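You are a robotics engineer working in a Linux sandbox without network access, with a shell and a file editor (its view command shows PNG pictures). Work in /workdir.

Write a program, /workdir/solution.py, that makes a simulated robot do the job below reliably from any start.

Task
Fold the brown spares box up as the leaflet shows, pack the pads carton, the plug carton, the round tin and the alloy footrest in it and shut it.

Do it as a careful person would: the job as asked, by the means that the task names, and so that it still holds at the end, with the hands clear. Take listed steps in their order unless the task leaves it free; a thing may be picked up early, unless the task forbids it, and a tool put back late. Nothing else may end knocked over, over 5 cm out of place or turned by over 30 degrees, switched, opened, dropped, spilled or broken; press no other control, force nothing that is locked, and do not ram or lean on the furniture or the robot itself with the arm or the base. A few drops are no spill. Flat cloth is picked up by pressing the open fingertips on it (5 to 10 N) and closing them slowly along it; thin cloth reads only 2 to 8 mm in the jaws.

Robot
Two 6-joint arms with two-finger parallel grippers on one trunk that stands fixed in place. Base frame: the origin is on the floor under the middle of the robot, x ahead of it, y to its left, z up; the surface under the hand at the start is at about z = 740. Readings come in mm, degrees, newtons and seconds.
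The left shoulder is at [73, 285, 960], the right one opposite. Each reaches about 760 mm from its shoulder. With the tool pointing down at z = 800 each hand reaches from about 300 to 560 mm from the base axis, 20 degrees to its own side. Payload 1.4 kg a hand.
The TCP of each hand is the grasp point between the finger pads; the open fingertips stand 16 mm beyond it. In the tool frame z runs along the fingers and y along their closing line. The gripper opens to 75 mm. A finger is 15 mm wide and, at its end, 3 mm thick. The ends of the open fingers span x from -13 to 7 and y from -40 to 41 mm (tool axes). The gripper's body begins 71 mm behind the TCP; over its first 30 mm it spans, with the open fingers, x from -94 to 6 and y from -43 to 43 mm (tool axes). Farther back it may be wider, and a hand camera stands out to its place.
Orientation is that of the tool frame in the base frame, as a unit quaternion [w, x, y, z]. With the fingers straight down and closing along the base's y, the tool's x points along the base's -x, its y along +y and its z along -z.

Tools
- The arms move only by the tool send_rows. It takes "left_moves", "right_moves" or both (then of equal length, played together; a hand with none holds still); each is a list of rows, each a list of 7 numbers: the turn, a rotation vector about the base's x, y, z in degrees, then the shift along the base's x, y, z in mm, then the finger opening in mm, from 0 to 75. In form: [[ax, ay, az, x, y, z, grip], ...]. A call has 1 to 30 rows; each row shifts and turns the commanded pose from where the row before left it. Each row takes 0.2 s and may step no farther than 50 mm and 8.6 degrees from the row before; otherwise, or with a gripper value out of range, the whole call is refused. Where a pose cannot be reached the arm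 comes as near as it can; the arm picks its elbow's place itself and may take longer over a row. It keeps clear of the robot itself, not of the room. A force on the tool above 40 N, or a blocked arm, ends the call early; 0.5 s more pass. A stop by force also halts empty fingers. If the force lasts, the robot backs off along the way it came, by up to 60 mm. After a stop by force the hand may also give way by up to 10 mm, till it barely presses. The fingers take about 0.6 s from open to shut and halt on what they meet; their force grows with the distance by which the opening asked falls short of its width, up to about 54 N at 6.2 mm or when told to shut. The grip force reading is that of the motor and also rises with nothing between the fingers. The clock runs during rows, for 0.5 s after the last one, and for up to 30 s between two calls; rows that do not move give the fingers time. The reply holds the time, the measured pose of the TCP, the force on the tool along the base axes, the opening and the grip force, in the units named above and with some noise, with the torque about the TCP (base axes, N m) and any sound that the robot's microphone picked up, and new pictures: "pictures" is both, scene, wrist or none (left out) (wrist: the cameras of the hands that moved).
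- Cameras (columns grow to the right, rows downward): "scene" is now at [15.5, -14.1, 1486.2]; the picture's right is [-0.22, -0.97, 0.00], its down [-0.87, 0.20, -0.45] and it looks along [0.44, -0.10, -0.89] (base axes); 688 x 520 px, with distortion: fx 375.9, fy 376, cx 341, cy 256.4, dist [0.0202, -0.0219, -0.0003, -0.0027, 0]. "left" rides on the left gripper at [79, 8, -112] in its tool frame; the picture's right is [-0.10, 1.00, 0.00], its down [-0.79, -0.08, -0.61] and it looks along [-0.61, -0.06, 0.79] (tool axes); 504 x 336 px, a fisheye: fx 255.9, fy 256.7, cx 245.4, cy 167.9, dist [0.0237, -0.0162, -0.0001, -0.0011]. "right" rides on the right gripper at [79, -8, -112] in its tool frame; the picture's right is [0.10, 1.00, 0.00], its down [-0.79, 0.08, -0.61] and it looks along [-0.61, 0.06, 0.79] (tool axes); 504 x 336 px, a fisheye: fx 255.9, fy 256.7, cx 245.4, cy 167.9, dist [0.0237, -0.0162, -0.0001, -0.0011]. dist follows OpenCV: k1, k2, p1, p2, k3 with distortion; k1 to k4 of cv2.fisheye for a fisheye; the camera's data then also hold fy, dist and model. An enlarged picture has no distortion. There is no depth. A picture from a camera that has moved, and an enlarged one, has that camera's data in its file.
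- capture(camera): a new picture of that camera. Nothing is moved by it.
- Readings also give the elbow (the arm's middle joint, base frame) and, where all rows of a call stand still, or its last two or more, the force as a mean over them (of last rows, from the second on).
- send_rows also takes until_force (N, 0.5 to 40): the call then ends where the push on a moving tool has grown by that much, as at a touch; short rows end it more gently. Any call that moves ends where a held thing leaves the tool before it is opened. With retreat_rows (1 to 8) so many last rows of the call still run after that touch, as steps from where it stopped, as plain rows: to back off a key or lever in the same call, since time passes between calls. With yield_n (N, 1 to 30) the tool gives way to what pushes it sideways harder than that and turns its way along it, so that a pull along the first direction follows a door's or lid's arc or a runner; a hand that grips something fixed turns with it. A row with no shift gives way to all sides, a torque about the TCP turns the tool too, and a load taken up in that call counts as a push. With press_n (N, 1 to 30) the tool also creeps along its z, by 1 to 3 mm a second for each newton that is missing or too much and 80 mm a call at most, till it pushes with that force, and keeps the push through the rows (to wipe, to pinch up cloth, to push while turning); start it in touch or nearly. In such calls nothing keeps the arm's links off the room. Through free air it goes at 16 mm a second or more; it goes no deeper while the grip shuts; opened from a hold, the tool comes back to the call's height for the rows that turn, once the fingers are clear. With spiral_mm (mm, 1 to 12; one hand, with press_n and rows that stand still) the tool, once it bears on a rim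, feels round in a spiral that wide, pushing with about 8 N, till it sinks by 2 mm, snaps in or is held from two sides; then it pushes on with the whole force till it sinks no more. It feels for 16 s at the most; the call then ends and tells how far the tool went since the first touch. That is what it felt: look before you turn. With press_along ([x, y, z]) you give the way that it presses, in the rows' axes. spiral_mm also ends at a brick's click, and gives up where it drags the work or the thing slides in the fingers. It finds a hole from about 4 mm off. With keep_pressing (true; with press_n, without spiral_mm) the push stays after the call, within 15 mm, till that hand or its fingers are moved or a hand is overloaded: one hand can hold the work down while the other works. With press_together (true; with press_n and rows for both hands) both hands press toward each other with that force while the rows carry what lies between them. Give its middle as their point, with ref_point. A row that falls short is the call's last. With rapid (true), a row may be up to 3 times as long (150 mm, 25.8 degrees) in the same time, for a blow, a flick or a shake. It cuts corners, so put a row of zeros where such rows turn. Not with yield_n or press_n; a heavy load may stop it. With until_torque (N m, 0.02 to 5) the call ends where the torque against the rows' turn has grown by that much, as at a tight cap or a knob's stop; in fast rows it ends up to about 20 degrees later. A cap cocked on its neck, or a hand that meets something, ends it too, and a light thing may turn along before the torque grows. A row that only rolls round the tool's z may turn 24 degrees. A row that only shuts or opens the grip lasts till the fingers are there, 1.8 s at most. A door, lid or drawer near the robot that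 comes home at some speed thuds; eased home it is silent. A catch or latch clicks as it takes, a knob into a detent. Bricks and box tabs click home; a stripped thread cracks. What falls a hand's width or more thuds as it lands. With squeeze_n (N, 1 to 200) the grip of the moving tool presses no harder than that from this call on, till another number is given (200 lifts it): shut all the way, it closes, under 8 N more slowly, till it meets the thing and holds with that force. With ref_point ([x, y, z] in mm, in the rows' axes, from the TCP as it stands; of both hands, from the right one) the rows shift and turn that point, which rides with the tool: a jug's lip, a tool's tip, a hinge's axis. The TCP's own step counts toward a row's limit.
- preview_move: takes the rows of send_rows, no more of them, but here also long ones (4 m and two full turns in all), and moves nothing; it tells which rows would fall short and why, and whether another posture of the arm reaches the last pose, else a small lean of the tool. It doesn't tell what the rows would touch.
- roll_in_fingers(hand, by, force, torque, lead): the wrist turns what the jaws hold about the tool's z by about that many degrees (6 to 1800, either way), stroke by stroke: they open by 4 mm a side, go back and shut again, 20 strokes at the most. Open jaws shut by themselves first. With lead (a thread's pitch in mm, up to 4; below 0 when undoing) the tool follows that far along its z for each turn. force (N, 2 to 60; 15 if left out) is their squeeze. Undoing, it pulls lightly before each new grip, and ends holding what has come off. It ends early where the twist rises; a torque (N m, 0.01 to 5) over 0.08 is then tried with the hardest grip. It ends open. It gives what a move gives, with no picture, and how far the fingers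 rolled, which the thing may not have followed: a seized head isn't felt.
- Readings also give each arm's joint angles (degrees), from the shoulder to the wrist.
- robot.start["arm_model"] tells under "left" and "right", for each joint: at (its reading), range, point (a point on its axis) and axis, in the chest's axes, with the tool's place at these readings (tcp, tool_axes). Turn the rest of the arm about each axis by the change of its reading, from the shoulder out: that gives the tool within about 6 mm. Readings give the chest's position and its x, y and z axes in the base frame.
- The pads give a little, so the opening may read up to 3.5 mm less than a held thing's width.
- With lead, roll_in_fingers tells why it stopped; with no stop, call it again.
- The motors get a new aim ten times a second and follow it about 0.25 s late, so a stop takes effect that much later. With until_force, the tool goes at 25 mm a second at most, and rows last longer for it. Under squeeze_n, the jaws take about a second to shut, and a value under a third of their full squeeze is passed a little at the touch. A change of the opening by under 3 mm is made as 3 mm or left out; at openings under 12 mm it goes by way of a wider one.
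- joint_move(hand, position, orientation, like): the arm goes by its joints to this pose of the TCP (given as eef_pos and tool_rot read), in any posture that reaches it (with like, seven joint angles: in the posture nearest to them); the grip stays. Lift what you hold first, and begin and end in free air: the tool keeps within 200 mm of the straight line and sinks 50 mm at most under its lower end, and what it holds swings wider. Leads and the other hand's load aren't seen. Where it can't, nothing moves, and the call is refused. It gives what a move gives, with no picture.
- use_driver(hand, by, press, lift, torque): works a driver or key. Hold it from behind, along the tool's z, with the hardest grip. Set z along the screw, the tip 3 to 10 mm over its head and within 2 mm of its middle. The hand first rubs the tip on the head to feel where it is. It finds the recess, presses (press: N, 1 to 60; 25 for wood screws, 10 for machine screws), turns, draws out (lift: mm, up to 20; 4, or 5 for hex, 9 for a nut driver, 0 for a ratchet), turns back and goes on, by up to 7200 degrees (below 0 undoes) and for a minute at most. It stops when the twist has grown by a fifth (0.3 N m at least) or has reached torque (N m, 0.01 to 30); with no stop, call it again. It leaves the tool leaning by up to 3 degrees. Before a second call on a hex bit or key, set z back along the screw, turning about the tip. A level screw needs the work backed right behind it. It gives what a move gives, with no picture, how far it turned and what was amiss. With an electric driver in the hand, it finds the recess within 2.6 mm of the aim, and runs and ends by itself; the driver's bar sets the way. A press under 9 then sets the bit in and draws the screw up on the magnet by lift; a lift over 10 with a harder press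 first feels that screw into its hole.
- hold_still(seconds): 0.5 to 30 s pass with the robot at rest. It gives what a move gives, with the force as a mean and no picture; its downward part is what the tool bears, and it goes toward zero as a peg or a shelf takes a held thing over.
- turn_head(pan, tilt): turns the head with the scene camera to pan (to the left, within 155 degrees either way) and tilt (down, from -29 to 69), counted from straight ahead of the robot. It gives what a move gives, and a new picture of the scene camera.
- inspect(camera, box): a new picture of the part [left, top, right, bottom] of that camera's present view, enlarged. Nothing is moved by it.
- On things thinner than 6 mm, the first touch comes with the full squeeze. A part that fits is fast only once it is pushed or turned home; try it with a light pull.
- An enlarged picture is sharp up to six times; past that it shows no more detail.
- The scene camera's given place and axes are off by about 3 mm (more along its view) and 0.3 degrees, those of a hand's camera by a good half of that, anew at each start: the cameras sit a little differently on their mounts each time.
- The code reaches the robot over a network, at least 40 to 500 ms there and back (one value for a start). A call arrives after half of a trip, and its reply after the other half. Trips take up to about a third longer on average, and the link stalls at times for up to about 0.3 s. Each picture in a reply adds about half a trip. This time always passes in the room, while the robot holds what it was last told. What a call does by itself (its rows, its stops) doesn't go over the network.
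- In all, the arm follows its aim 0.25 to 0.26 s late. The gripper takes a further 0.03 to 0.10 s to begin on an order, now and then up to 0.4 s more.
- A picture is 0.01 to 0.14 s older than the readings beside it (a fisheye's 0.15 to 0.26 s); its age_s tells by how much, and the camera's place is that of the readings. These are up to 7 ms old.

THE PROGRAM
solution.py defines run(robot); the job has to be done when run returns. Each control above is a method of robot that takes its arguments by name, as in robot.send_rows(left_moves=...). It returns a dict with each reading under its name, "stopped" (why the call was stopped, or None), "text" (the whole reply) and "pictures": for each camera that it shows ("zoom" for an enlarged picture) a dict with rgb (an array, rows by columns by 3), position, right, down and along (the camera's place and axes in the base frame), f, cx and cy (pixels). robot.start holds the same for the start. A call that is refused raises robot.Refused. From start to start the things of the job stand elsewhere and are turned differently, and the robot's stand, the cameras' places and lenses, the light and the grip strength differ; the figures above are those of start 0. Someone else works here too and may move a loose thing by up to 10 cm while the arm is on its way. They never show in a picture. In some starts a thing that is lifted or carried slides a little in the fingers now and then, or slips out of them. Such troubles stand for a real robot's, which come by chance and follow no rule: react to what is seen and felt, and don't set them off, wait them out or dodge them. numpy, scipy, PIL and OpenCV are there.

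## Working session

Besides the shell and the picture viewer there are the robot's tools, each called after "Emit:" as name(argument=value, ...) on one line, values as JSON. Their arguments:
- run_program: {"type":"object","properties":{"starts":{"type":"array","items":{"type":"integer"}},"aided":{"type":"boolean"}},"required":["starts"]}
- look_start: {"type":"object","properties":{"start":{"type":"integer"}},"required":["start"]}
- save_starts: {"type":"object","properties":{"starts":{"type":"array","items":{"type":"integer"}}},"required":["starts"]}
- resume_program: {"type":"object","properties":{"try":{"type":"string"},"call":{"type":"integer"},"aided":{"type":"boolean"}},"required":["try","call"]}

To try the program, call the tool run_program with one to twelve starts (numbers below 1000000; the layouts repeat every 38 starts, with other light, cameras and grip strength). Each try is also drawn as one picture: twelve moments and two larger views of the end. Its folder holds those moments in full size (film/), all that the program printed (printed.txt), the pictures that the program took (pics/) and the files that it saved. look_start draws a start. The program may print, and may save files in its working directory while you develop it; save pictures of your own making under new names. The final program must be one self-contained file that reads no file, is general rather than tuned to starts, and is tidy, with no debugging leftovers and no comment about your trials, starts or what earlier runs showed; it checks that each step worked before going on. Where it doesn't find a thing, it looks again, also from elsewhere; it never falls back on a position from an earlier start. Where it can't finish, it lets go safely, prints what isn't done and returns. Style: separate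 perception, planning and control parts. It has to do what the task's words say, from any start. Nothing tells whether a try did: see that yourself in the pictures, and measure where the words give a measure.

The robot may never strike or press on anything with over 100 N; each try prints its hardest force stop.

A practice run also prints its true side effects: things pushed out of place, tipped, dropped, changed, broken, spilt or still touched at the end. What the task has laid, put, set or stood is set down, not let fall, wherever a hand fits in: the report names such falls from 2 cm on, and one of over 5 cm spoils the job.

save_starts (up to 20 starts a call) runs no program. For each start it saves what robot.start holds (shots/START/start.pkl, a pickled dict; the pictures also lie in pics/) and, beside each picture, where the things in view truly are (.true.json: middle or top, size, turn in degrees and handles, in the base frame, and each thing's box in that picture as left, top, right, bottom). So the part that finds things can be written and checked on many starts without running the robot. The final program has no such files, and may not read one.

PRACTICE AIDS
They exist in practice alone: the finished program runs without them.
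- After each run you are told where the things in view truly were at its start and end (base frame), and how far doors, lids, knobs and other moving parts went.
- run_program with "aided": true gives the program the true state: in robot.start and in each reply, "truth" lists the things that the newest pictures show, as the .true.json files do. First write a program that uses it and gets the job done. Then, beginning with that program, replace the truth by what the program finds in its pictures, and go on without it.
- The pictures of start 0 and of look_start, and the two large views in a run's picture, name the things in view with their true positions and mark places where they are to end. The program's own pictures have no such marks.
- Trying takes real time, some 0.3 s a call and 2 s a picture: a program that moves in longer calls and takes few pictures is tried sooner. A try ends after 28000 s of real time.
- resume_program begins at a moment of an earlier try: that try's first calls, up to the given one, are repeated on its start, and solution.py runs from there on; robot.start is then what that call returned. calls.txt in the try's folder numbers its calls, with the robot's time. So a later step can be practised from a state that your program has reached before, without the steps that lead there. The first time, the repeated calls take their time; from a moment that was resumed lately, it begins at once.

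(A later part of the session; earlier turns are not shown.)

```bash
cd /workdir && ls -la . lib exp tmp | head -150 && wc -l lib/*.py exp/common.py exp/e16.py
```

```text
.:
total 140
drwxr-xr-x 10 agent agent   4096 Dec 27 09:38 .
drwxr-xr-x 22 root  root    4096 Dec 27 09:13 ..
drwxr-xr-x  2 agent agent   4096 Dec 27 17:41 __pycache__
drwxr-xr-x  2 agent agent   4096 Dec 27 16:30 exp
drwxr-xr-x  2 agent agent   4096 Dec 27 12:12 lib
drwxr-xr-x  2 agent agent   4096 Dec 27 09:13 pics
drwxr-xr-x 69 agent agent   4096 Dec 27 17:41 runs
drwxr-xr-x 40 agent agent   4096 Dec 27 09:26 shots
-rw-r--r--  1 agent agent 100556 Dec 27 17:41 solution.py
drwxr-xr-x  3 agent agent   4096 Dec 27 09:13 start0
drwxr-xr-x  2 agent agent   4096 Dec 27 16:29 tmp

exp:
total 92
drwxr-xr-x  2 agent agent 4096 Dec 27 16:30 .
drwxr-xr-x 10 agent agent 4096 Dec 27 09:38 ..
-rw-r--r--  1 agent agent 1920 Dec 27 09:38 cal.py
-rw-r--r--  1 agent agent 1990 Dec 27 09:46 cal2.py
-rw-r--r--  1 agent agent 6161 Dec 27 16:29 common.py
-rw-r--r--  1 agent agent 1816 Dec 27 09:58 e1.py
-rw-r--r--  1 agent agent  961 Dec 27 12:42 e10.py
-rw-r--r--  1 agent agent 1749 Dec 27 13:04 e11.py
-rw-r--r--  1 agent agent 2215 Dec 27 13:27 e12.py
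-rw-r--r--  1 agent agent 1797 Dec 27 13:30 e13.py
-rw-r--r--  1 agent agent  722 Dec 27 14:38 e14.py
-rw-r--r--  1 agent agent 1705 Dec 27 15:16 e15.py
-rw-r--r--  1 agent agent 2672 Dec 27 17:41 e16.py
-rw-r--r--  1 agent agent 1929 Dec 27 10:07 e2.py
-rw-r--r--  1 agent agent 2987 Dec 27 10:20 e3.py
-rw-r--r--  1 agent agent 4685 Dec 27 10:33 e4.py
-rw-r--r--  1 agent agent 1110 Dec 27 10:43 e5.py
-rw-r--r--  1 agent agent 1086 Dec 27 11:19 e6.py
-rw-r--r--  1 agent agent 1490 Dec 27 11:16 e7.py
-rw-r--r--  1 agent agent 1082 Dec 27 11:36 e8.py
-rw-r--r--  1 agent agent 1097 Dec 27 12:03 e9.py

lib:
total 92
drwxr-xr-x  2 agent agent  4096 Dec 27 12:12 .
drwxr-xr-x 10 agent agent  4096 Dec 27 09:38 ..
-rw-r--r--  1 agent agent 10407 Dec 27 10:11 a_geom.py
-rw-r--r--  1 agent agent  4091 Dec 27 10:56 b_model.py
-rw-r--r--  1 agent agent 11675 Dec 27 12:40 c_vision.py
-rw-r--r--  1 agent agent 13882 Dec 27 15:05 d_control.py
-rw-r--r--  1 agent agent  5095 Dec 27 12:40 e_eyes.py
-rw-r--r--  1 agent agent  6964 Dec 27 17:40 f_plan.py
-rw-r--r--  1 agent agent  6207 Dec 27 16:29 g_hands.py
-rw-r--r--  1 agent agent 12568 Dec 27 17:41 h_fold.py

tmp:
total 9040
drwxr-xr-x  2 agent agent    4096 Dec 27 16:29 .
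drwxr-xr-x 10 agent agent    4096 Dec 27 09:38 ..
-rw-r--r--  1 agent agent     755 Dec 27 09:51 an3.py
-rw-r--r--  1 agent agent     520 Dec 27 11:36 an4.py
-rw-r--r--  1 agent agent    1876 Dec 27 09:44 an_cal.py
-rw-r--r--  1 agent agent    1779 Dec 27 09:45 an_cal2.py
-rwxr-xr-x  1 agent agent     356 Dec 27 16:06 build.sh
-rwxr-xr-x  1 agent agent     300 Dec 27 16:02 c.sh
-rw-r--r--  1 agent agent   70202 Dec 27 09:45 cal.pkl
-rw-r--r--  1 agent agent    1239 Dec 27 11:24 dev.py
-rw-r--r--  1 agent agent    6118 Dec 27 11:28 f_plan_old.py
-rw-r--r--  1 agent agent    4979 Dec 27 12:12 f_plan_sweep.py
-rw-r--r--  1 agent agent    4018 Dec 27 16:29 fake.py
-rw-r--r--  1 agent agent    5737 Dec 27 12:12 g_hands_sweep.py
-rw-r--r--  1 agent agent     998 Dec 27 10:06 hv.py
-rw-r--r--  1 agent agent     925 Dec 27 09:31 kin.py
-rw-r--r--  1 agent agent     256 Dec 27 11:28 lay.py
-rwxr-xr-x  1 agent agent     230 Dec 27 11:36 lg.sh
-rw-r--r--  1 agent agent  904264 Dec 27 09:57 m0.png
-rw-r--r--  1 agent agent  904660 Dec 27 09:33 m1.png
-rw-r--r--  1 agent agent 2892769 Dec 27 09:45 m31.png
-rw-r--r--  1 agent agent 2989794 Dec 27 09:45 m35.png
-rw-r--r--  1 agent agent     621 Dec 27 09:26 mont.py
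-rw-r--r--  1 agent agent 1351561 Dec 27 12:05 o.png
-rw-r--r--  1 agent agent    1273 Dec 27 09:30 ortho.py
-rw-r--r--  1 agent agent     666 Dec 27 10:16 pics.py
-rw-r--r--  1 agent agent    1744 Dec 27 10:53 reach.py
-rwxr-xr-x  1 agent agent     331 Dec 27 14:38 s.sh
-rw-r--r--  1 agent agent    1980 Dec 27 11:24 search2.py
-rwxr-xr-x  1 agent agent     255 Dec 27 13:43 sh.sh
-rw-r--r--  1 agent agent     585 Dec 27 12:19 t1.py
-rw-r--r--  1 agent agent     527 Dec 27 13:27 t2.py
-rw-r--r--  1 agent agent     784 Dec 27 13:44 t3.py
-rw-r--r--  1 agent agent    1029 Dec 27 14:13 t5.py
-rw-r--r--  1 agent agent     998 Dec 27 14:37 t6.py
-rw-r--r--  1 agent agent    1471 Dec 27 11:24 viz.py
  256 lib/a_geom.py
   93 lib/b_model.py
  219 lib/c_vision.py
  279 lib/d_control.py
  104 lib/e_eyes.py
  131 lib/f_plan.py
  119 lib/g_hands.py
  199 lib/h_fold.py
   90 exp/common.py
   39 exp/e16.py
 1529 total
```

```bash
cd /workdir && cat lib/a_geom.py lib/b_model.py lib/d_control.py
```

```text
import cv2
import numpy as np
from scipy.linalg import block_diag
from scipy.optimize import nnls
from scipy.spatial import ConvexHull
from scipy.spatial.transform import Rotation

# ======================================================================
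# Geometry: frames, arm kinematics, cameras (mm and degrees throughout)
# ======================================================================

TABLE_Z = 740.0
X, Y, Z = np.eye(3)


def vec(*values):
    return np.array(values, float)


def unit(v):
    return np.asarray(v, float) / np.linalg.norm(v)


def wrap(angle):
    return (angle + 180.0) % 360.0 - 180.0


def sind(angle):
    return np.sin(np.radians(angle))


def cosd(angle):
    return np.cos(np.radians(angle))


def turn(axis, angle=1.0):
    """Rotation matrix of the rotation vector axis * angle."""
    return cv2.Rodrigues(np.radians(np.asarray(axis, float) * angle))[0]


def rotvec(matrix):
    return Rotation.from_matrix(matrix).as_rotvec(degrees=True)


def frame(rot=None, pos=(0, 0, 0)):
    pose = np.eye(4)
    if rot is not None:
        pose[:3, :3] = rot
    pose[:3, 3] = pos
    return pose


def inverse(pose):
    return frame(pose[:3, :3].T, -pose[:3, :3].T @ pose[:3, 3])


def apply(pose, points):
    return np.asarray(points, float) @ pose[:3, :3].T + pose[:3, 3]


def about(point, axis, angle):
    """The rigid motion that turns about a line."""
    rot = turn(axis, angle)
    return frame(rot, np.asarray(point, float) - rot @ np.asarray(point, float))


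def blend(a, b, share):
    rot = turn(rotvec(b[:3, :3] @ a[:3, :3].T), share) @ a[:3, :3]
    return frame(rot, a[:3, 3] + share * (b[:3, 3] - a[:3, 3]))


def distance(a, b):
    """Shift and turn between two poses."""
    return np.linalg.norm(b[:3, 3] - a[:3, 3]), np.linalg.norm(rotvec(b[:3, :3] @ a[:3, :3].T))


class Kinematics:
    """Closed-form model of one arm, built from the robot's own description."""

    JOINTS = (0, 1, 3, 4, 5, 6)
    HOME = vec(0, 0, 90, 0, 90, 0)

    def __init__(self, model, chest):
        points = [vec(*model["point"][j]) + chest for j in self.JOINTS]
        axes = [unit(model["axis"][j]) for j in self.JOINTS]
        tool = frame(np.array(model["tool_axes"], float).T, vec(*model["tcp"]) + chest)
        for n, j in enumerate(self.JOINTS):
            motion = about(points[n], axes[n], self.HOME[n] - model["at"][j])
            for k in range(n + 1, 6):
                points[k], axes[k] = apply(motion, points[k]), motion[:3, :3] @ axes[k]
            tool = motion @ tool
        self.points, self.axes = np.array(points), np.round(axes)
        self.tool = frame(np.round(tool[:3, :3]), tool[:3, 3])
        self.limits = np.array([model["range"][j] for j in self.JOINTS], float)
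        self.base = self.points[0]
        self.wrist = vec(self.points[4][0], self.base[1], self.points[5][2])
        self.wrist_in_tool = apply(inverse(self.tool), self.wrist)

    def links(self, q):
        motions, motion = [], np.eye(4)
        for point, axis, angle in zip(self.points, self.axes, q - self.HOME):
            motion = motion @ about(point, axis, angle)
            motions.append(motion)
        return motions

    def forward(self, q):
        return self.links(q)[-1] @ self.tool

    def jacobian(self, q):
        """Tool shift (mm) and turn (degrees) per degree of each joint."""
        motions = self.links(q)
        tcp = (motions[-1] @ self.tool)[:3, 3]
        columns = []
        for motion, point, axis in zip(motions, self.points, self.axes):
            axis = motion[:3, :3] @ axis
            columns.append(np.r_[np.radians(np.cross(axis, tcp - apply(motion, point))), axis])
        return np.array(columns).T

    def solve(self, pose):
        """Elbow-up joint angles for a tool pose, and the margin to the nearest limit (below 0: out of reach)."""
        wrist = apply(pose, self.wrist_in_tool) - self.base
        yaw = np.degrees(np.arctan2(wrist[1], wrist[0]))
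        rot = turn(Z, -yaw) @ pose[:3, :3]
        side = np.degrees(np.arcsin(np.clip(rot[1, 2], -1, 1)))
        pitch = wrap(np.degrees(np.arctan2(-rot[2, 2], rot[0, 2])) - 45) + 45
        roll = (turn(Y, pitch) @ turn(Z, side)).T @ rot @ self.tool[:3, :3].T
        roll = np.degrees(np.arctan2(roll[2, 1], roll[1, 1]))
        shoulder = self.points[1] - self.base
        upper, fore = self.points[2] - self.points[1], self.points[3] - self.points[2]
        link = self.wrist[0] - self.points[3][0]
        out = np.hypot(wrist[0], wrist[1]) - link * cosd(pitch) - shoulder[0]
        up = wrist[2] + link * sind(pitch) - shoulder[2]
        a, b, c = upper[2], np.hypot(fore[0], fore[2]), np.hypot(out, up)
        reach = min(c, a + b - 1e-3)
        bend = np.degrees(np.arccos(np.clip((reach ** 2 - a * a - b * b) / (2 * a * b), -1, 1)))
        q2 = np.degrees(np.arctan2(out, up) - np.arctan2(b * sind(bend), a + b * cosd(bend)))
        q3 = bend + np.degrees(np.arctan2(fore[2], fore[0]))
        q = vec(yaw * self.axes[0][2], q2, q3, wrap(pitch - q2 - q3 + 90),
                90 + side * self.axes[4][2], roll * self.axes[5][0])
        margin = min((q - self.limits[:, 0]).min(), (self.limits[:, 1] - q).min(), (a + b - c) / 2)
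        return q, margin


class View:
    """A picture with its camera; pose is the camera's frame (right, down, along) in the world."""

    def __init__(self, data):
        self.rgb = np.asarray(data["rgb"])
        axes = np.array([data["right"], data["down"], data["along"]], float).T
        self.given = frame(Rotation.from_matrix(axes).as_matrix(), data["position"])
        self.pose = self.given
        self.focal = vec(data["f"], data.get("fy", data["f"]))
        self.centre = vec(data["cx"], data["cy"])
        self.model = data.get("model")
        self.dist = np.asarray(data.get("dist", np.zeros(5)), float)
        self.size = vec(self.rgb.shape[1], self.rgb.shape[0])

    def project(self, points, pose=None):
        local = apply(inverse(self.pose if pose is None else pose), points)
        x, y, z = local[..., 0], local[..., 1], local[..., 2]
        k = self.dist
        if self.model == "fisheye":
            radius = np.maximum(np.hypot(x, y), 1e-9)
            t = np.arctan2(radius, z)
            t2 = np.minimum(t, 1.4) ** 2
            scale = t * (1 + t2 * (k[0] + t2 * (k[1] + t2 * (k[2] + t2 * k[3])))) / radius
            a, b = x * scale, y * scale
        else:
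            z = np.maximum(z, 1.0)
            a, b = x / z, y / z
            r2 = np.minimum(a * a + b * b, 2.5)
            gain = 1 + r2 * (k[0] + r2 * (k[1] + r2 * k[4]))
            a, b = (a * gain + 2 * k[2] * a * b + k[3] * (r2 + 2 * a * a),
                    b * gain + k[2] * (r2 + 2 * b * b) + 2 * k[3] * a * b)
        return np.stack([a, b], -1) * self.focal + self.centre

    def rays(self, pixels):
        """Unit directions in the world of the given pixels."""
        flat = ((np.asarray(pixels, float) - self.centre) / self.focal).reshape(-1, 1, 2)
        if self.model == "fisheye":
            flat = cv2.fisheye.undistortPoints(flat, np.eye(3), self.dist[:4])
        else:
            flat = cv2.undistortPoints(flat, np.eye(3), self.dist)
        rays = np.c_[flat.reshape(-1, 2), np.ones(len(flat))] @ self.pose[:3, :3].T
        return rays / np.linalg.norm(rays, axis=1, keepdims=True)

    def inside(self, pixels, border=0):
        ok = np.all((pixels >= border) & (pixels <= self.size - 1 - border), axis=-1)
        if self.model == "fisheye":
            ok &= np.linalg.norm((pixels - self.centre) / self.focal, axis=-1) < 1.03
        return ok

    def sample(self, image, pixels):
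        pixels = np.asarray(pixels, np.float32)
        shape = pixels.shape[:-1]
        grid = pixels.reshape(-1, shape[-1], 2)
        values = cv2.remap(image, grid[..., 0].copy(), grid[..., 1].copy(), cv2.INTER_LINEAR,
                           borderMode=cv2.BORDER_REPLICATE)
        return values.reshape(shape + image.shape[2:])


def corners(xs, ys, zs):
    return [(x, y, z) for x in xs for y in ys for z in zs]


def hand_parts(opening):
    """The hand as convex point sets in the tool frame: two fingers, body, wrist, camera."""
    fingers = []
    for s in (-1, 1):
        inner = s * opening / 2
        fingers.append(corners((-3, 6), (inner, inner + 3 * s), (16,))
                       + corners((-60, 8), (inner, inner + 22 * s), (-55,))
                       + corners((-92, 8), (inner, inner + 22 * s), (-71,)))
    return [np.array(part, float) for part in fingers + [
        corners((-94, 8), (-52, 52), (-66, -101)),
        corners((-78, -10), (-34, 34), (-101, -200)),
        corners((68, 100), (-22, 22), (-106, -138)) + corners((-12,), (-8, 8), (-112, -130))]]


def gap(a, b):
    """Distance between two convex point sets; 0 if they overlap."""
    points = (a[:, None] - b[None]).reshape(-1, 3)
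    weights = nnls(np.vstack([points.T, np.full(len(points), 1e4)]), vec(0, 0, 0, 1e4), maxiter=2000)[0]
    return np.linalg.norm(weights @ points)


def clearance(these, those, enough=60.0):
    """Least distance between two lists of convex point sets, up to enough."""
    for a in these:
        for b in those:
            if np.maximum(a.min(0) - b.max(0), b.min(0) - a.max(0)).max() < enough:
                enough = min(enough, gap(a, b))
    return enough


def hidden_by(hulls, points, eye, margin):
    """Which points lie behind any of the convex point sets, as seen from the eye."""
    hidden = np.zeros(len(points), bool)
    for hull in hulls:
        planes = ConvexHull(hull).equations
        start = planes[:, :3] @ eye + planes[:, 3] - margin
        rate = (points - eye) @ planes[:, :3].T
        share = -start / np.where(np.abs(rate) < 1e-9, 1e-9, rate)
        enter = np.where(rate < 0, share, 0).max(1)
        leave = np.where(rate >= 0, share, 1).min(1)
        hidden |= enter < np.minimum(leave, 1)
    return hidden


def arm_parts(kin, q):
    """Upper arm, forearm and wrist motors as convex point sets in the world."""
    motions, p = kin.links(q), kin.points
    parts = ((1, p[1], corners((-38, 38), (-42, 42), (-30, 300))),
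             (2, p[2], corners((-35,), (-42, 42), (-35, 95)) + corners((280,), (-38, 38), (25, 95))),
             (3, p[3], corners((-35, 105), (-38, 38), (-35, 90))))
    return [apply(motions[link], origin + np.array(points, float)) for link, origin, points in parts]


# ======================================================================
# The blank. Box frame: origin under the floor's middle, y towards the lid
# ======================================================================

CARD = 2.8


class Panel:
    """A rigid panel of the flat blank; a positive fold lifts it off the bench."""

    def __init__(self, parent, outline, outward=(0, 0), offset=0.0, creases=()):
        self.parent = parent
        self.outline = np.array(outline, float)
        self.outward = vec(*outward, 0)
        self.hinge = self.outward * offset + Z * CARD / 2
        self.axis = np.cross(self.outward, Z)
        self.depth = (self.outline @ self.outward[:2]).max() - offset
        self.creases = creases


def symmetric(half):
    return list(half) + [(-x, y) for x, y in reversed(half)]


def make_panels():
    """Each outline's last edge is its own crease; creases lists the edges that join other panels."""
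    panels = {
        "floor": Panel(None, symmetric([(91.5, -86.6), (91.5, 86.6)]), creases=(0, 1, 2)),
        "front": Panel("floor", symmetric([(91.5, -86.6), (91.5, -89.5), (93.2, -95), (93.2, -139.7)]),
                       (0, -1), 86.6, (3,)),
        "top": Panel("front", symmetric([(89.2, -139.7), (89.0, -146.4)]), (0, -1), 139.7, (1,)),
        "inner": Panel("top", symmetric([(89.0, -146.4), (86.6, -197.3), (68.8, -197.3), (66.8, -200.2),
                                         (35.2, -200.2), (33.2, -197.3)]), (0, -1), 146.4),
        "back": Panel("floor", symmetric([(91.5, 86.6), (91.5, 139.6)]), (0, 1), 86.6, (1,)),
        "lid": Panel("back", symmetric([(87.4, 139.6), (87.4, 145.7), (87.4, 294.5), (87.4, 302.0)]),
                     (0, 1), 139.6, (1, 3, 5)),
        "flap": Panel("lid", symmetric([(82.3, 302.0), (70.8, 346.0)]), (0, 1), 302.0),
    }
    for name, s in (("near", -1), ("far", 1)):
        panels[name] = Panel("floor", [(s * 91.5, -83.3), (s * 144.4, -83.3), (s * 144.4, 83.3), (s * 91.5, 83.3)],
                             (s, 0), 91.5, (0, 2))
        for end, e in (("front", -1), ("back", 1)):
            ear = [(94.6, 83.3), (94.6, 142.8), (132.5, 142.8), (142.3, 123.4), (142.3, 83.3)]
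            panels[name + "_" + end] = Panel(name, [(s * x, e * y) for x, y in ear], (0, e), 83.3)
        wing = [(87.4, 145.7), (96, 147.5), (106, 154), (114.5, 163.5), (122.5, 176.5), (132, 195), (132, 276),
                (87.4, 294.5)]
        panels[name + "_wing"] = Panel("lid", [(s * x, y) for x, y in wing], (s, 0), 87.4)
    return panels


PANELS = make_panels()
SLOTS = [np.array([(s * 32.7, -77.5), (s * 69, -77.5), (s * 69, -82.2), (s * 32.7, -82.2)], float) for s in (-1, 1)]


class Box:
    """Where the blank lies (x, y, yaw) and how far each crease is folded."""

    def __init__(self, x, y, yaw, **folds):
        self.state = dict({name: 0.0 for name in PANELS}, x=x, y=y, yaw=yaw, z=0.0, roll=0.0, pitch=0.0)
        self.state.update(folds)

    def changed(self, **values):
        return Box(**dict(self.state, **values))

    def __getitem__(self, key):
        return self.state[key]

    @property
    def pose(self):
        s = self.state
        return frame(turn(Z, s["yaw"]) @ turn(vec(s["roll"], s["pitch"], 0)), (s["x"], s["y"], TABLE_Z + s["z"]))

    def frames(self):
        """For each panel the motion from the flat blank's coordinates into the world."""
        frames = {}
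        for name, panel in PANELS.items():
            if panel.parent is None:
                frames[name] = self.pose
            else:
                frames[name] = frames[panel.parent] @ about(panel.hinge, panel.axis, self.state[name])
        return frames

    def slabs(self, names=PANELS):
        """The panels as convex point sets in the world."""
        frames = self.frames()
        return [apply(frames[n], [(x, y, z) for x, y in PANELS[n].outline for z in (0, CARD)]) for n in names]


def carried(name):
    """A panel and all those that hang on it."""
    return [name] + [n for child, panel in PANELS.items() if panel.parent == name for n in carried(child)]


# ======================================================================
# Control: the two arms
# ======================================================================

STIFFNESS = vec(80, 80, 80, 22, 15, 15)
FRICTION_LAG = vec(0.33, 1.1, 0.8, 0.7, 0.55, 0.55)
WRIST_DELAY = vec(0, 0, 0, 0.17, 0.16, 0.13)
LINK_FLEX = 0.11
MOST_GIVE = 12.0
ROW_TIME = 0.2
TIP = vec(1.5, 0, 16)
STAND = (((-44, 0, -60), 232, 930), ((84, 0, -122), 194, 893))


class Failure(Exception):
    """A step cannot be done or did not work."""


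class PoseError:
    """Learns how the true tool pose differs from the one read: joint offsets, sag, play, and the seat of base and hand."""

    SPREADS = np.r_[[1.5] * 6, 0.01, 0.08, 0.12, 0.25, 0.4, 0.2, [0.05] * 6, [2.5] * 3, [0.25] * 3, [6.0] * 3,
                    0.4, 0.6, 0.3]
    TYPICAL = np.r_[[0.0] * 6, 0, 0.03, 0.1, 0.35, 0.4, 0, -0.14, -0.03, 0, 0, -0.13, -0.1, [0.0] * 9, 0, -1.1, 0]
    MASSES = ((1, 1, vec(0, 0, 132), 1.5), (2, 2, vec(122, 0, 55), 1.0), (3, 3, vec(50, 0, 20), 0.5),
              (4, 4, vec(0, 0, -40), 0.4), (5, 4, vec(80, 0, -50), 0.7))

    def __init__(self, kin):
        self.kin = kin
        self.mean, self.cov = self.TYPICAL.copy(), np.diag(self.SPREADS ** 2)

    def gravity(self, q):
        motions, torques = self.kin.links(q), np.zeros(6)
        for link, origin, offset, mass in self.MASSES:
            centre = apply(motions[link], self.kin.points[origin] + offset)
            for j in range(link + 1):
                axis, arm = motions[j][:3, :3] @ self.kin.axes[j], centre - apply(motions[j], self.kin.points[j])
                torques[j] += (axis[1] * arm[0] - axis[0] * arm[1]) * 9.81e-3 * mass
        return torques

    def basis(self, q, heading):
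        jac, tool = self.kin.jacobian(q), self.kin.forward(q)
        swing = np.radians(np.cross(np.eye(3), tool[:3, 3] - self.kin.base)).T
        return np.c_[jac, jac * self.gravity(q), jac * heading, np.kron(np.eye(2), tool[:3, :3]),
                     np.block([[np.eye(3), swing], [np.zeros((3, 3)), np.eye(3)]])]

    def true_pose(self, q, heading):
        """The joints' share of the error is applied exactly, the seats' share to first order."""
        m = self.mean
        tool = self.kin.forward(q + m[:6] + m[6:12] * self.gravity(q) + m[12:18] * heading)
        return frame(pos=m[24:27]) @ about(self.kin.base, m[27:30], 1.0) @ tool @ frame(turn(m[21:24]), m[18:21])

    def spreads(self, q):
        basis = self.basis(q, np.zeros(6))
        variance = np.diag(basis @ self.cov @ basis.T)
        return np.sqrt(variance[:3].max()) + 1.0, np.sqrt(variance[3:].max()) + 0.3

    def learn(self, q, heading, seen, cov, centre, doubt):
        """seen: the tool's pose as a picture of the box gives it; doubt: covariance of the box's x, y and yaw.
        Returns the box's share of the miss, and the doubt that is left."""
        expected, size = self.true_pose(q, heading), len(self.mean)
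        miss = np.r_[seen[:3, 3] - expected[:3, 3], rotvec(seen[:3, :3] @ expected[:3, :3].T)]
        swing = np.r_[np.radians(np.cross(Z, seen[:3, 3] - centre)), Z]
        basis = np.c_[self.basis(q, heading), -np.eye(6)[:, :2], -swing]
        prior = block_diag(self.cov, doubt)
        noise = cov + np.diag([0.6 ** 2] * 3 + [0.12 ** 2] * 3)
        gain = prior @ basis.T @ np.linalg.inv(basis @ prior @ basis.T + noise)
        step, left = gain @ miss, prior - gain @ basis @ prior
        self.mean, self.cov, self.miss = self.mean + step[:size], left[:size, :size], miss
        return step[size:], left[size:, size:]


def read_pose(reply, name):
    w, x, y, z = reply[name + "_tool_rot"]
    return frame(Rotation.from_quat([x, y, z, w]).as_matrix(), reply[name + "_eef_pos"])


class Arm:
    """One arm's state: what it was told (aim), what it is meant to reach (goal) and where it truly is (pose)."""

    def __init__(self, name, start):
        self.name, self.side = name, 1 if name == "left" else -1
        self.kin = Kinematics(start["arm_model"][name], vec(*start["chest position"]))
        self.error = PoseError(self.kin)
        self.mount = inverse(read_pose(start, name)) @ View(start["pictures"][name]).given
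        self.heading, self.trim = np.zeros((2, 6))
        self.q = self.kin.solve(read_pose(start, name))[0]
        self.read(start)
        self.grip = float(np.clip(self.opening, 0, 75))
        self.forget_aim()

    def read(self, reply):
        q = self.kin.solve(read_pose(reply, self.name))[0]
        self.heading = np.clip(self.heading + (q - self.q) / 0.4, -1, 1)
        self.q, self.opening = q, reply[self.name + "_opening"]
        self.force, self.squeeze = vec(*reply[self.name + "_ft_force"]), reply[self.name + "_finger_force"]

    def forget_aim(self):
        """After a stop the robot holds the pose that it has reached."""
        self.aim, self.goal_q, self.goal = self.kin.forward(self.q), self.q, self.pose
        self.lead, self.push = np.zeros((2, 6))

    @property
    def pose(self):
        return self.error.true_pose(self.q, self.heading)

    def point(self, at):
        """Where a point of the tool truly is, with the links bent by the present push."""
        return apply(self.error.true_pose(self.q - LINK_FLEX * self.give(self.q, self.push), self.heading), at)

    def joints_for(self, pose):
        """The readings at which the tool truly has this pose."""
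        wanted = pose
        for _ in range(3):
            q, margin = self.kin.solve(wanted)
            wanted = pose @ inverse(self.error.true_pose(q, np.zeros(6))) @ self.kin.forward(q)
        return self.kin.solve(wanted)

    def margin(self, pose):
        """Above 0 if the arm reaches the pose without meeting a joint's limit or the robot's stand."""
        q, margin = self.joints_for(pose)
        for point, front, top in STAND:
            x, _, z = apply(self.kin.forward(q), point)
            margin = min(margin, max(x - front, z - top) / 2)
        return margin

    def hulls(self, pose, opening):
        """Hand and arm as convex point sets, with the tool at this pose."""
        return [apply(pose, part) for part in hand_parts(opening)] + arm_parts(self.kin, self.kin.solve(pose)[0])

    def give(self, q, push):
        """By how many degrees the joints yield while the tool exerts this force (N) and torque (N m)."""
        jac = self.kin.jacobian(q)
        give = np.degrees((np.degrees(jac[:3].T @ push[:3]) / 1000 + jac[3:].T @ push[3:]) / STIFFNESS)
        return give / max(1.0, np.abs(give).max() / MOST_GIVE)

    def shortfall(self):
        """The further force and torque that would make up for what the arm falls short of its goal."""
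        short = self.goal_q + LINK_FLEX * self.give(self.q, self.push) - self.q
        jac = self.kin.jacobian(self.q)
        return np.linalg.solve(np.c_[np.degrees(jac[:3].T) / 1000, jac[3:].T], np.radians(short) * STIFFNESS)

    def sample(self, steps, speed):
        """Joint angles, opening and push for each row along straight legs between the waypoints."""
        samples, pose, grip, push = [], self.goal, self.grip, self.push
        for step in steps:
            shift, angle = distance(pose, step.pose)
            target = grip if step.grip is None else step.grip
            count = int(np.ceil(max(shift / (ROW_TIME * speed), angle / min(6.0, 0.06 * speed), abs(target - grip) / 25,
                                    np.linalg.norm((step.push - push)[:3]) / 4, step.wait / ROW_TIME, 0.5) - 1e-6))
            for share in np.arange(1, count + 1) / count:
                q, margin = self.joints_for(blend(pose, step.pose, share))
                if margin < -1:
                    raise Failure("the %s arm cannot reach %s" % (self.name, np.round(step.pose[:3, 3])))
                samples.append((q, grip + (target - grip) * share, push + (step.push - push) * share))
            pose, grip, push = step.pose, target, step.push
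        return samples

    def swing(self, poses, grip, speed):
        """Samples that go from pose to pose by the joints."""
        samples, q = [], self.goal_q
        for pose in poses:
            target, margin = self.joints_for(pose)
            if margin < -1:
                raise Failure("the %s arm cannot reach %s" % (self.name, np.round(pose[:3, 3])))
            shift, angle = distance(self.kin.forward(q), self.kin.forward(target))
            count = int(max(shift / (ROW_TIME * speed), angle / 7, np.abs(target - q).max() / 7)) + 1
            samples += [(q + (target - q) * share, grip, np.zeros(6)) for share in np.arange(1, count + 1) / count]
            q = target
        return samples

    def rows(self, samples):
        """The samples as rows, led ahead by the friction's lag, the wrist's delay and the yield under the push."""
        rows, samples = [], samples + samples[-1:]
        for n, (q, self.grip, self.push) in enumerate(samples):
            rate = (samples[min(n + 1, len(samples) - 1)][0] - self.goal_q) / (2 * ROW_TIME)
            self.lead = np.clip(self.lead + (q - self.goal_q) / 0.15, -1, 1)
            self.goal_q = q
            command = q + FRICTION_LAG * self.lead + WRIST_DELAY * rate + self.trim
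            command += (1 + LINK_FLEX) * self.give(q, self.push)
            aim = self.kin.forward(np.clip(command, *self.kin.limits.T))
            row = np.r_[rotvec(aim[:3, :3] @ self.aim[:3, :3].T), aim[:3, 3] - self.aim[:3, 3]]
            row /= max(1.0, np.linalg.norm(row[:3]) / 8.55, np.linalg.norm(row[3:]) / 49.5)
            self.aim = frame(turn(row[:3]) @ self.aim[:3, :3], self.aim[:3, 3] + row[3:])
            rows.append([*map(float, row), float(np.clip(self.grip, 0, 75))])
        self.goal = self.error.true_pose(self.goal_q, np.zeros(6))
        return rows


class Step:
    """A waypoint: true tool pose, finger opening (None: unchanged), the force that the tool's point at pushes with
    (or force and torque about the TCP), and the least time for the leg."""

    def __init__(self, pose, grip=None, push=(0, 0, 0), at=(0, 0, 16), wait=0.0):
        self.pose, self.grip, self.wait = pose, grip, wait
        self.push = push if len(push) == 6 else np.r_[push, np.cross(pose[:3, :3] @ at, push) / 1000]


class Rig:
    """Sends paths to the robot and keeps both arms' state."""

    def __init__(self, robot):
        self.robot = robot
        self.left, self.right = Arm("left", robot.start), Arm("right", robot.start)
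        self.arms = (self.left, self.right)
        self.reply = robot.start

    def other(self, arm):
        return self.right if arm is self.left else self.left

    def take(self, reply):
        self.reply = reply
        for arm in self.arms:
            if arm.name + "_eef_pos" in reply:
                arm.read(reply)
        return reply

    def move(self, arm, *steps, **options):
        return self.move_both({arm: steps}, **options)

    def move_both(self, paths, speed=150.0, free=False, **options):
        """Follow the waypoints at speed mm a second; free: they end in free air, where the miss trims the joints.
        Returns why the robot stopped early, or None."""
        return self.play({arm: arm.sample([s if isinstance(s, Step) else Step(s) for s in steps], speed)
                          for arm, steps in paths.items()}, free, **options)

    def follow(self, arm, steps, speed=80.0, within=5.5, most=14.0):
        """Go from waypoint to waypoint against a load that is not well known: push on by what the arm falls short."""
        extra = np.zeros(6)
        for step in steps:
            for _ in range(3):
                stop = self.move(arm, Step(step.pose, step.grip, step.push + extra), speed=speed)
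                if self.trace: self.trace(extra)  # dev
                if stop:
                    return stop
                extra += 0.6 * arm.shortfall()
                extra /= max(1.0, np.linalg.norm(extra[:3]) / most)
                short = np.linalg.norm(arm.point(TIP) - apply(arm.goal, TIP))
                if short < within:
                    break
            if short > 2.5 * within:
                return "blocked"
        return None

    trace = None  # dev

    def play(self, plans, free=False, **options):
        length = max(len(samples) for samples in plans.values())
        for part in np.array_split(np.arange(length), int(np.ceil(length / 29))):
            moves = {arm.name + "_moves": arm.rows([samples[min(n, len(samples) - 1)] for n in part])
                     for arm, samples in plans.items()}
            reply = self.take(self.robot.send_rows(**moves, **options))
            if reply["stopped"]:
                for arm in self.arms:
                    arm.forget_aim()
                return reply["stopped"]
            if "out of reach" in reply["text"]:
                log("OUT OF REACH", [v for k, v in reply.items() if "out of reach" in k])  # dev
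                return self.hold_measured(plans)
        for arm in plans if free else ():
            arm.trim = np.clip(arm.trim + 0.3 * np.clip(arm.goal_q - arm.q, -0.8, 0.8), -1.0, 1.0)
        return None

    def hold_measured(self, arms, rise=15.0):
        """After a call that fell short the aim is not known: set it anew a little above the present pose."""
        for arm in arms:
            pose = frame(pos=Z * rise) @ arm.kin.forward(arm.q)
            x, y, z, w = Rotation.from_matrix(pose[:3, :3]).as_quat()
            try:
                self.take(self.robot.joint_move(hand=arm.name, position=pose[:3, 3].tolist(), orientation=[w, x, y, z],
                                                like=list(self.reply[arm.name + "_joint angles"])))
            except self.robot.Refused as refusal:
                log("REFUSED", refusal)  # dev
                pose = arm.kin.forward(arm.q)
            arm.forget_aim()
            arm.aim = pose
        return "out of reach"
```

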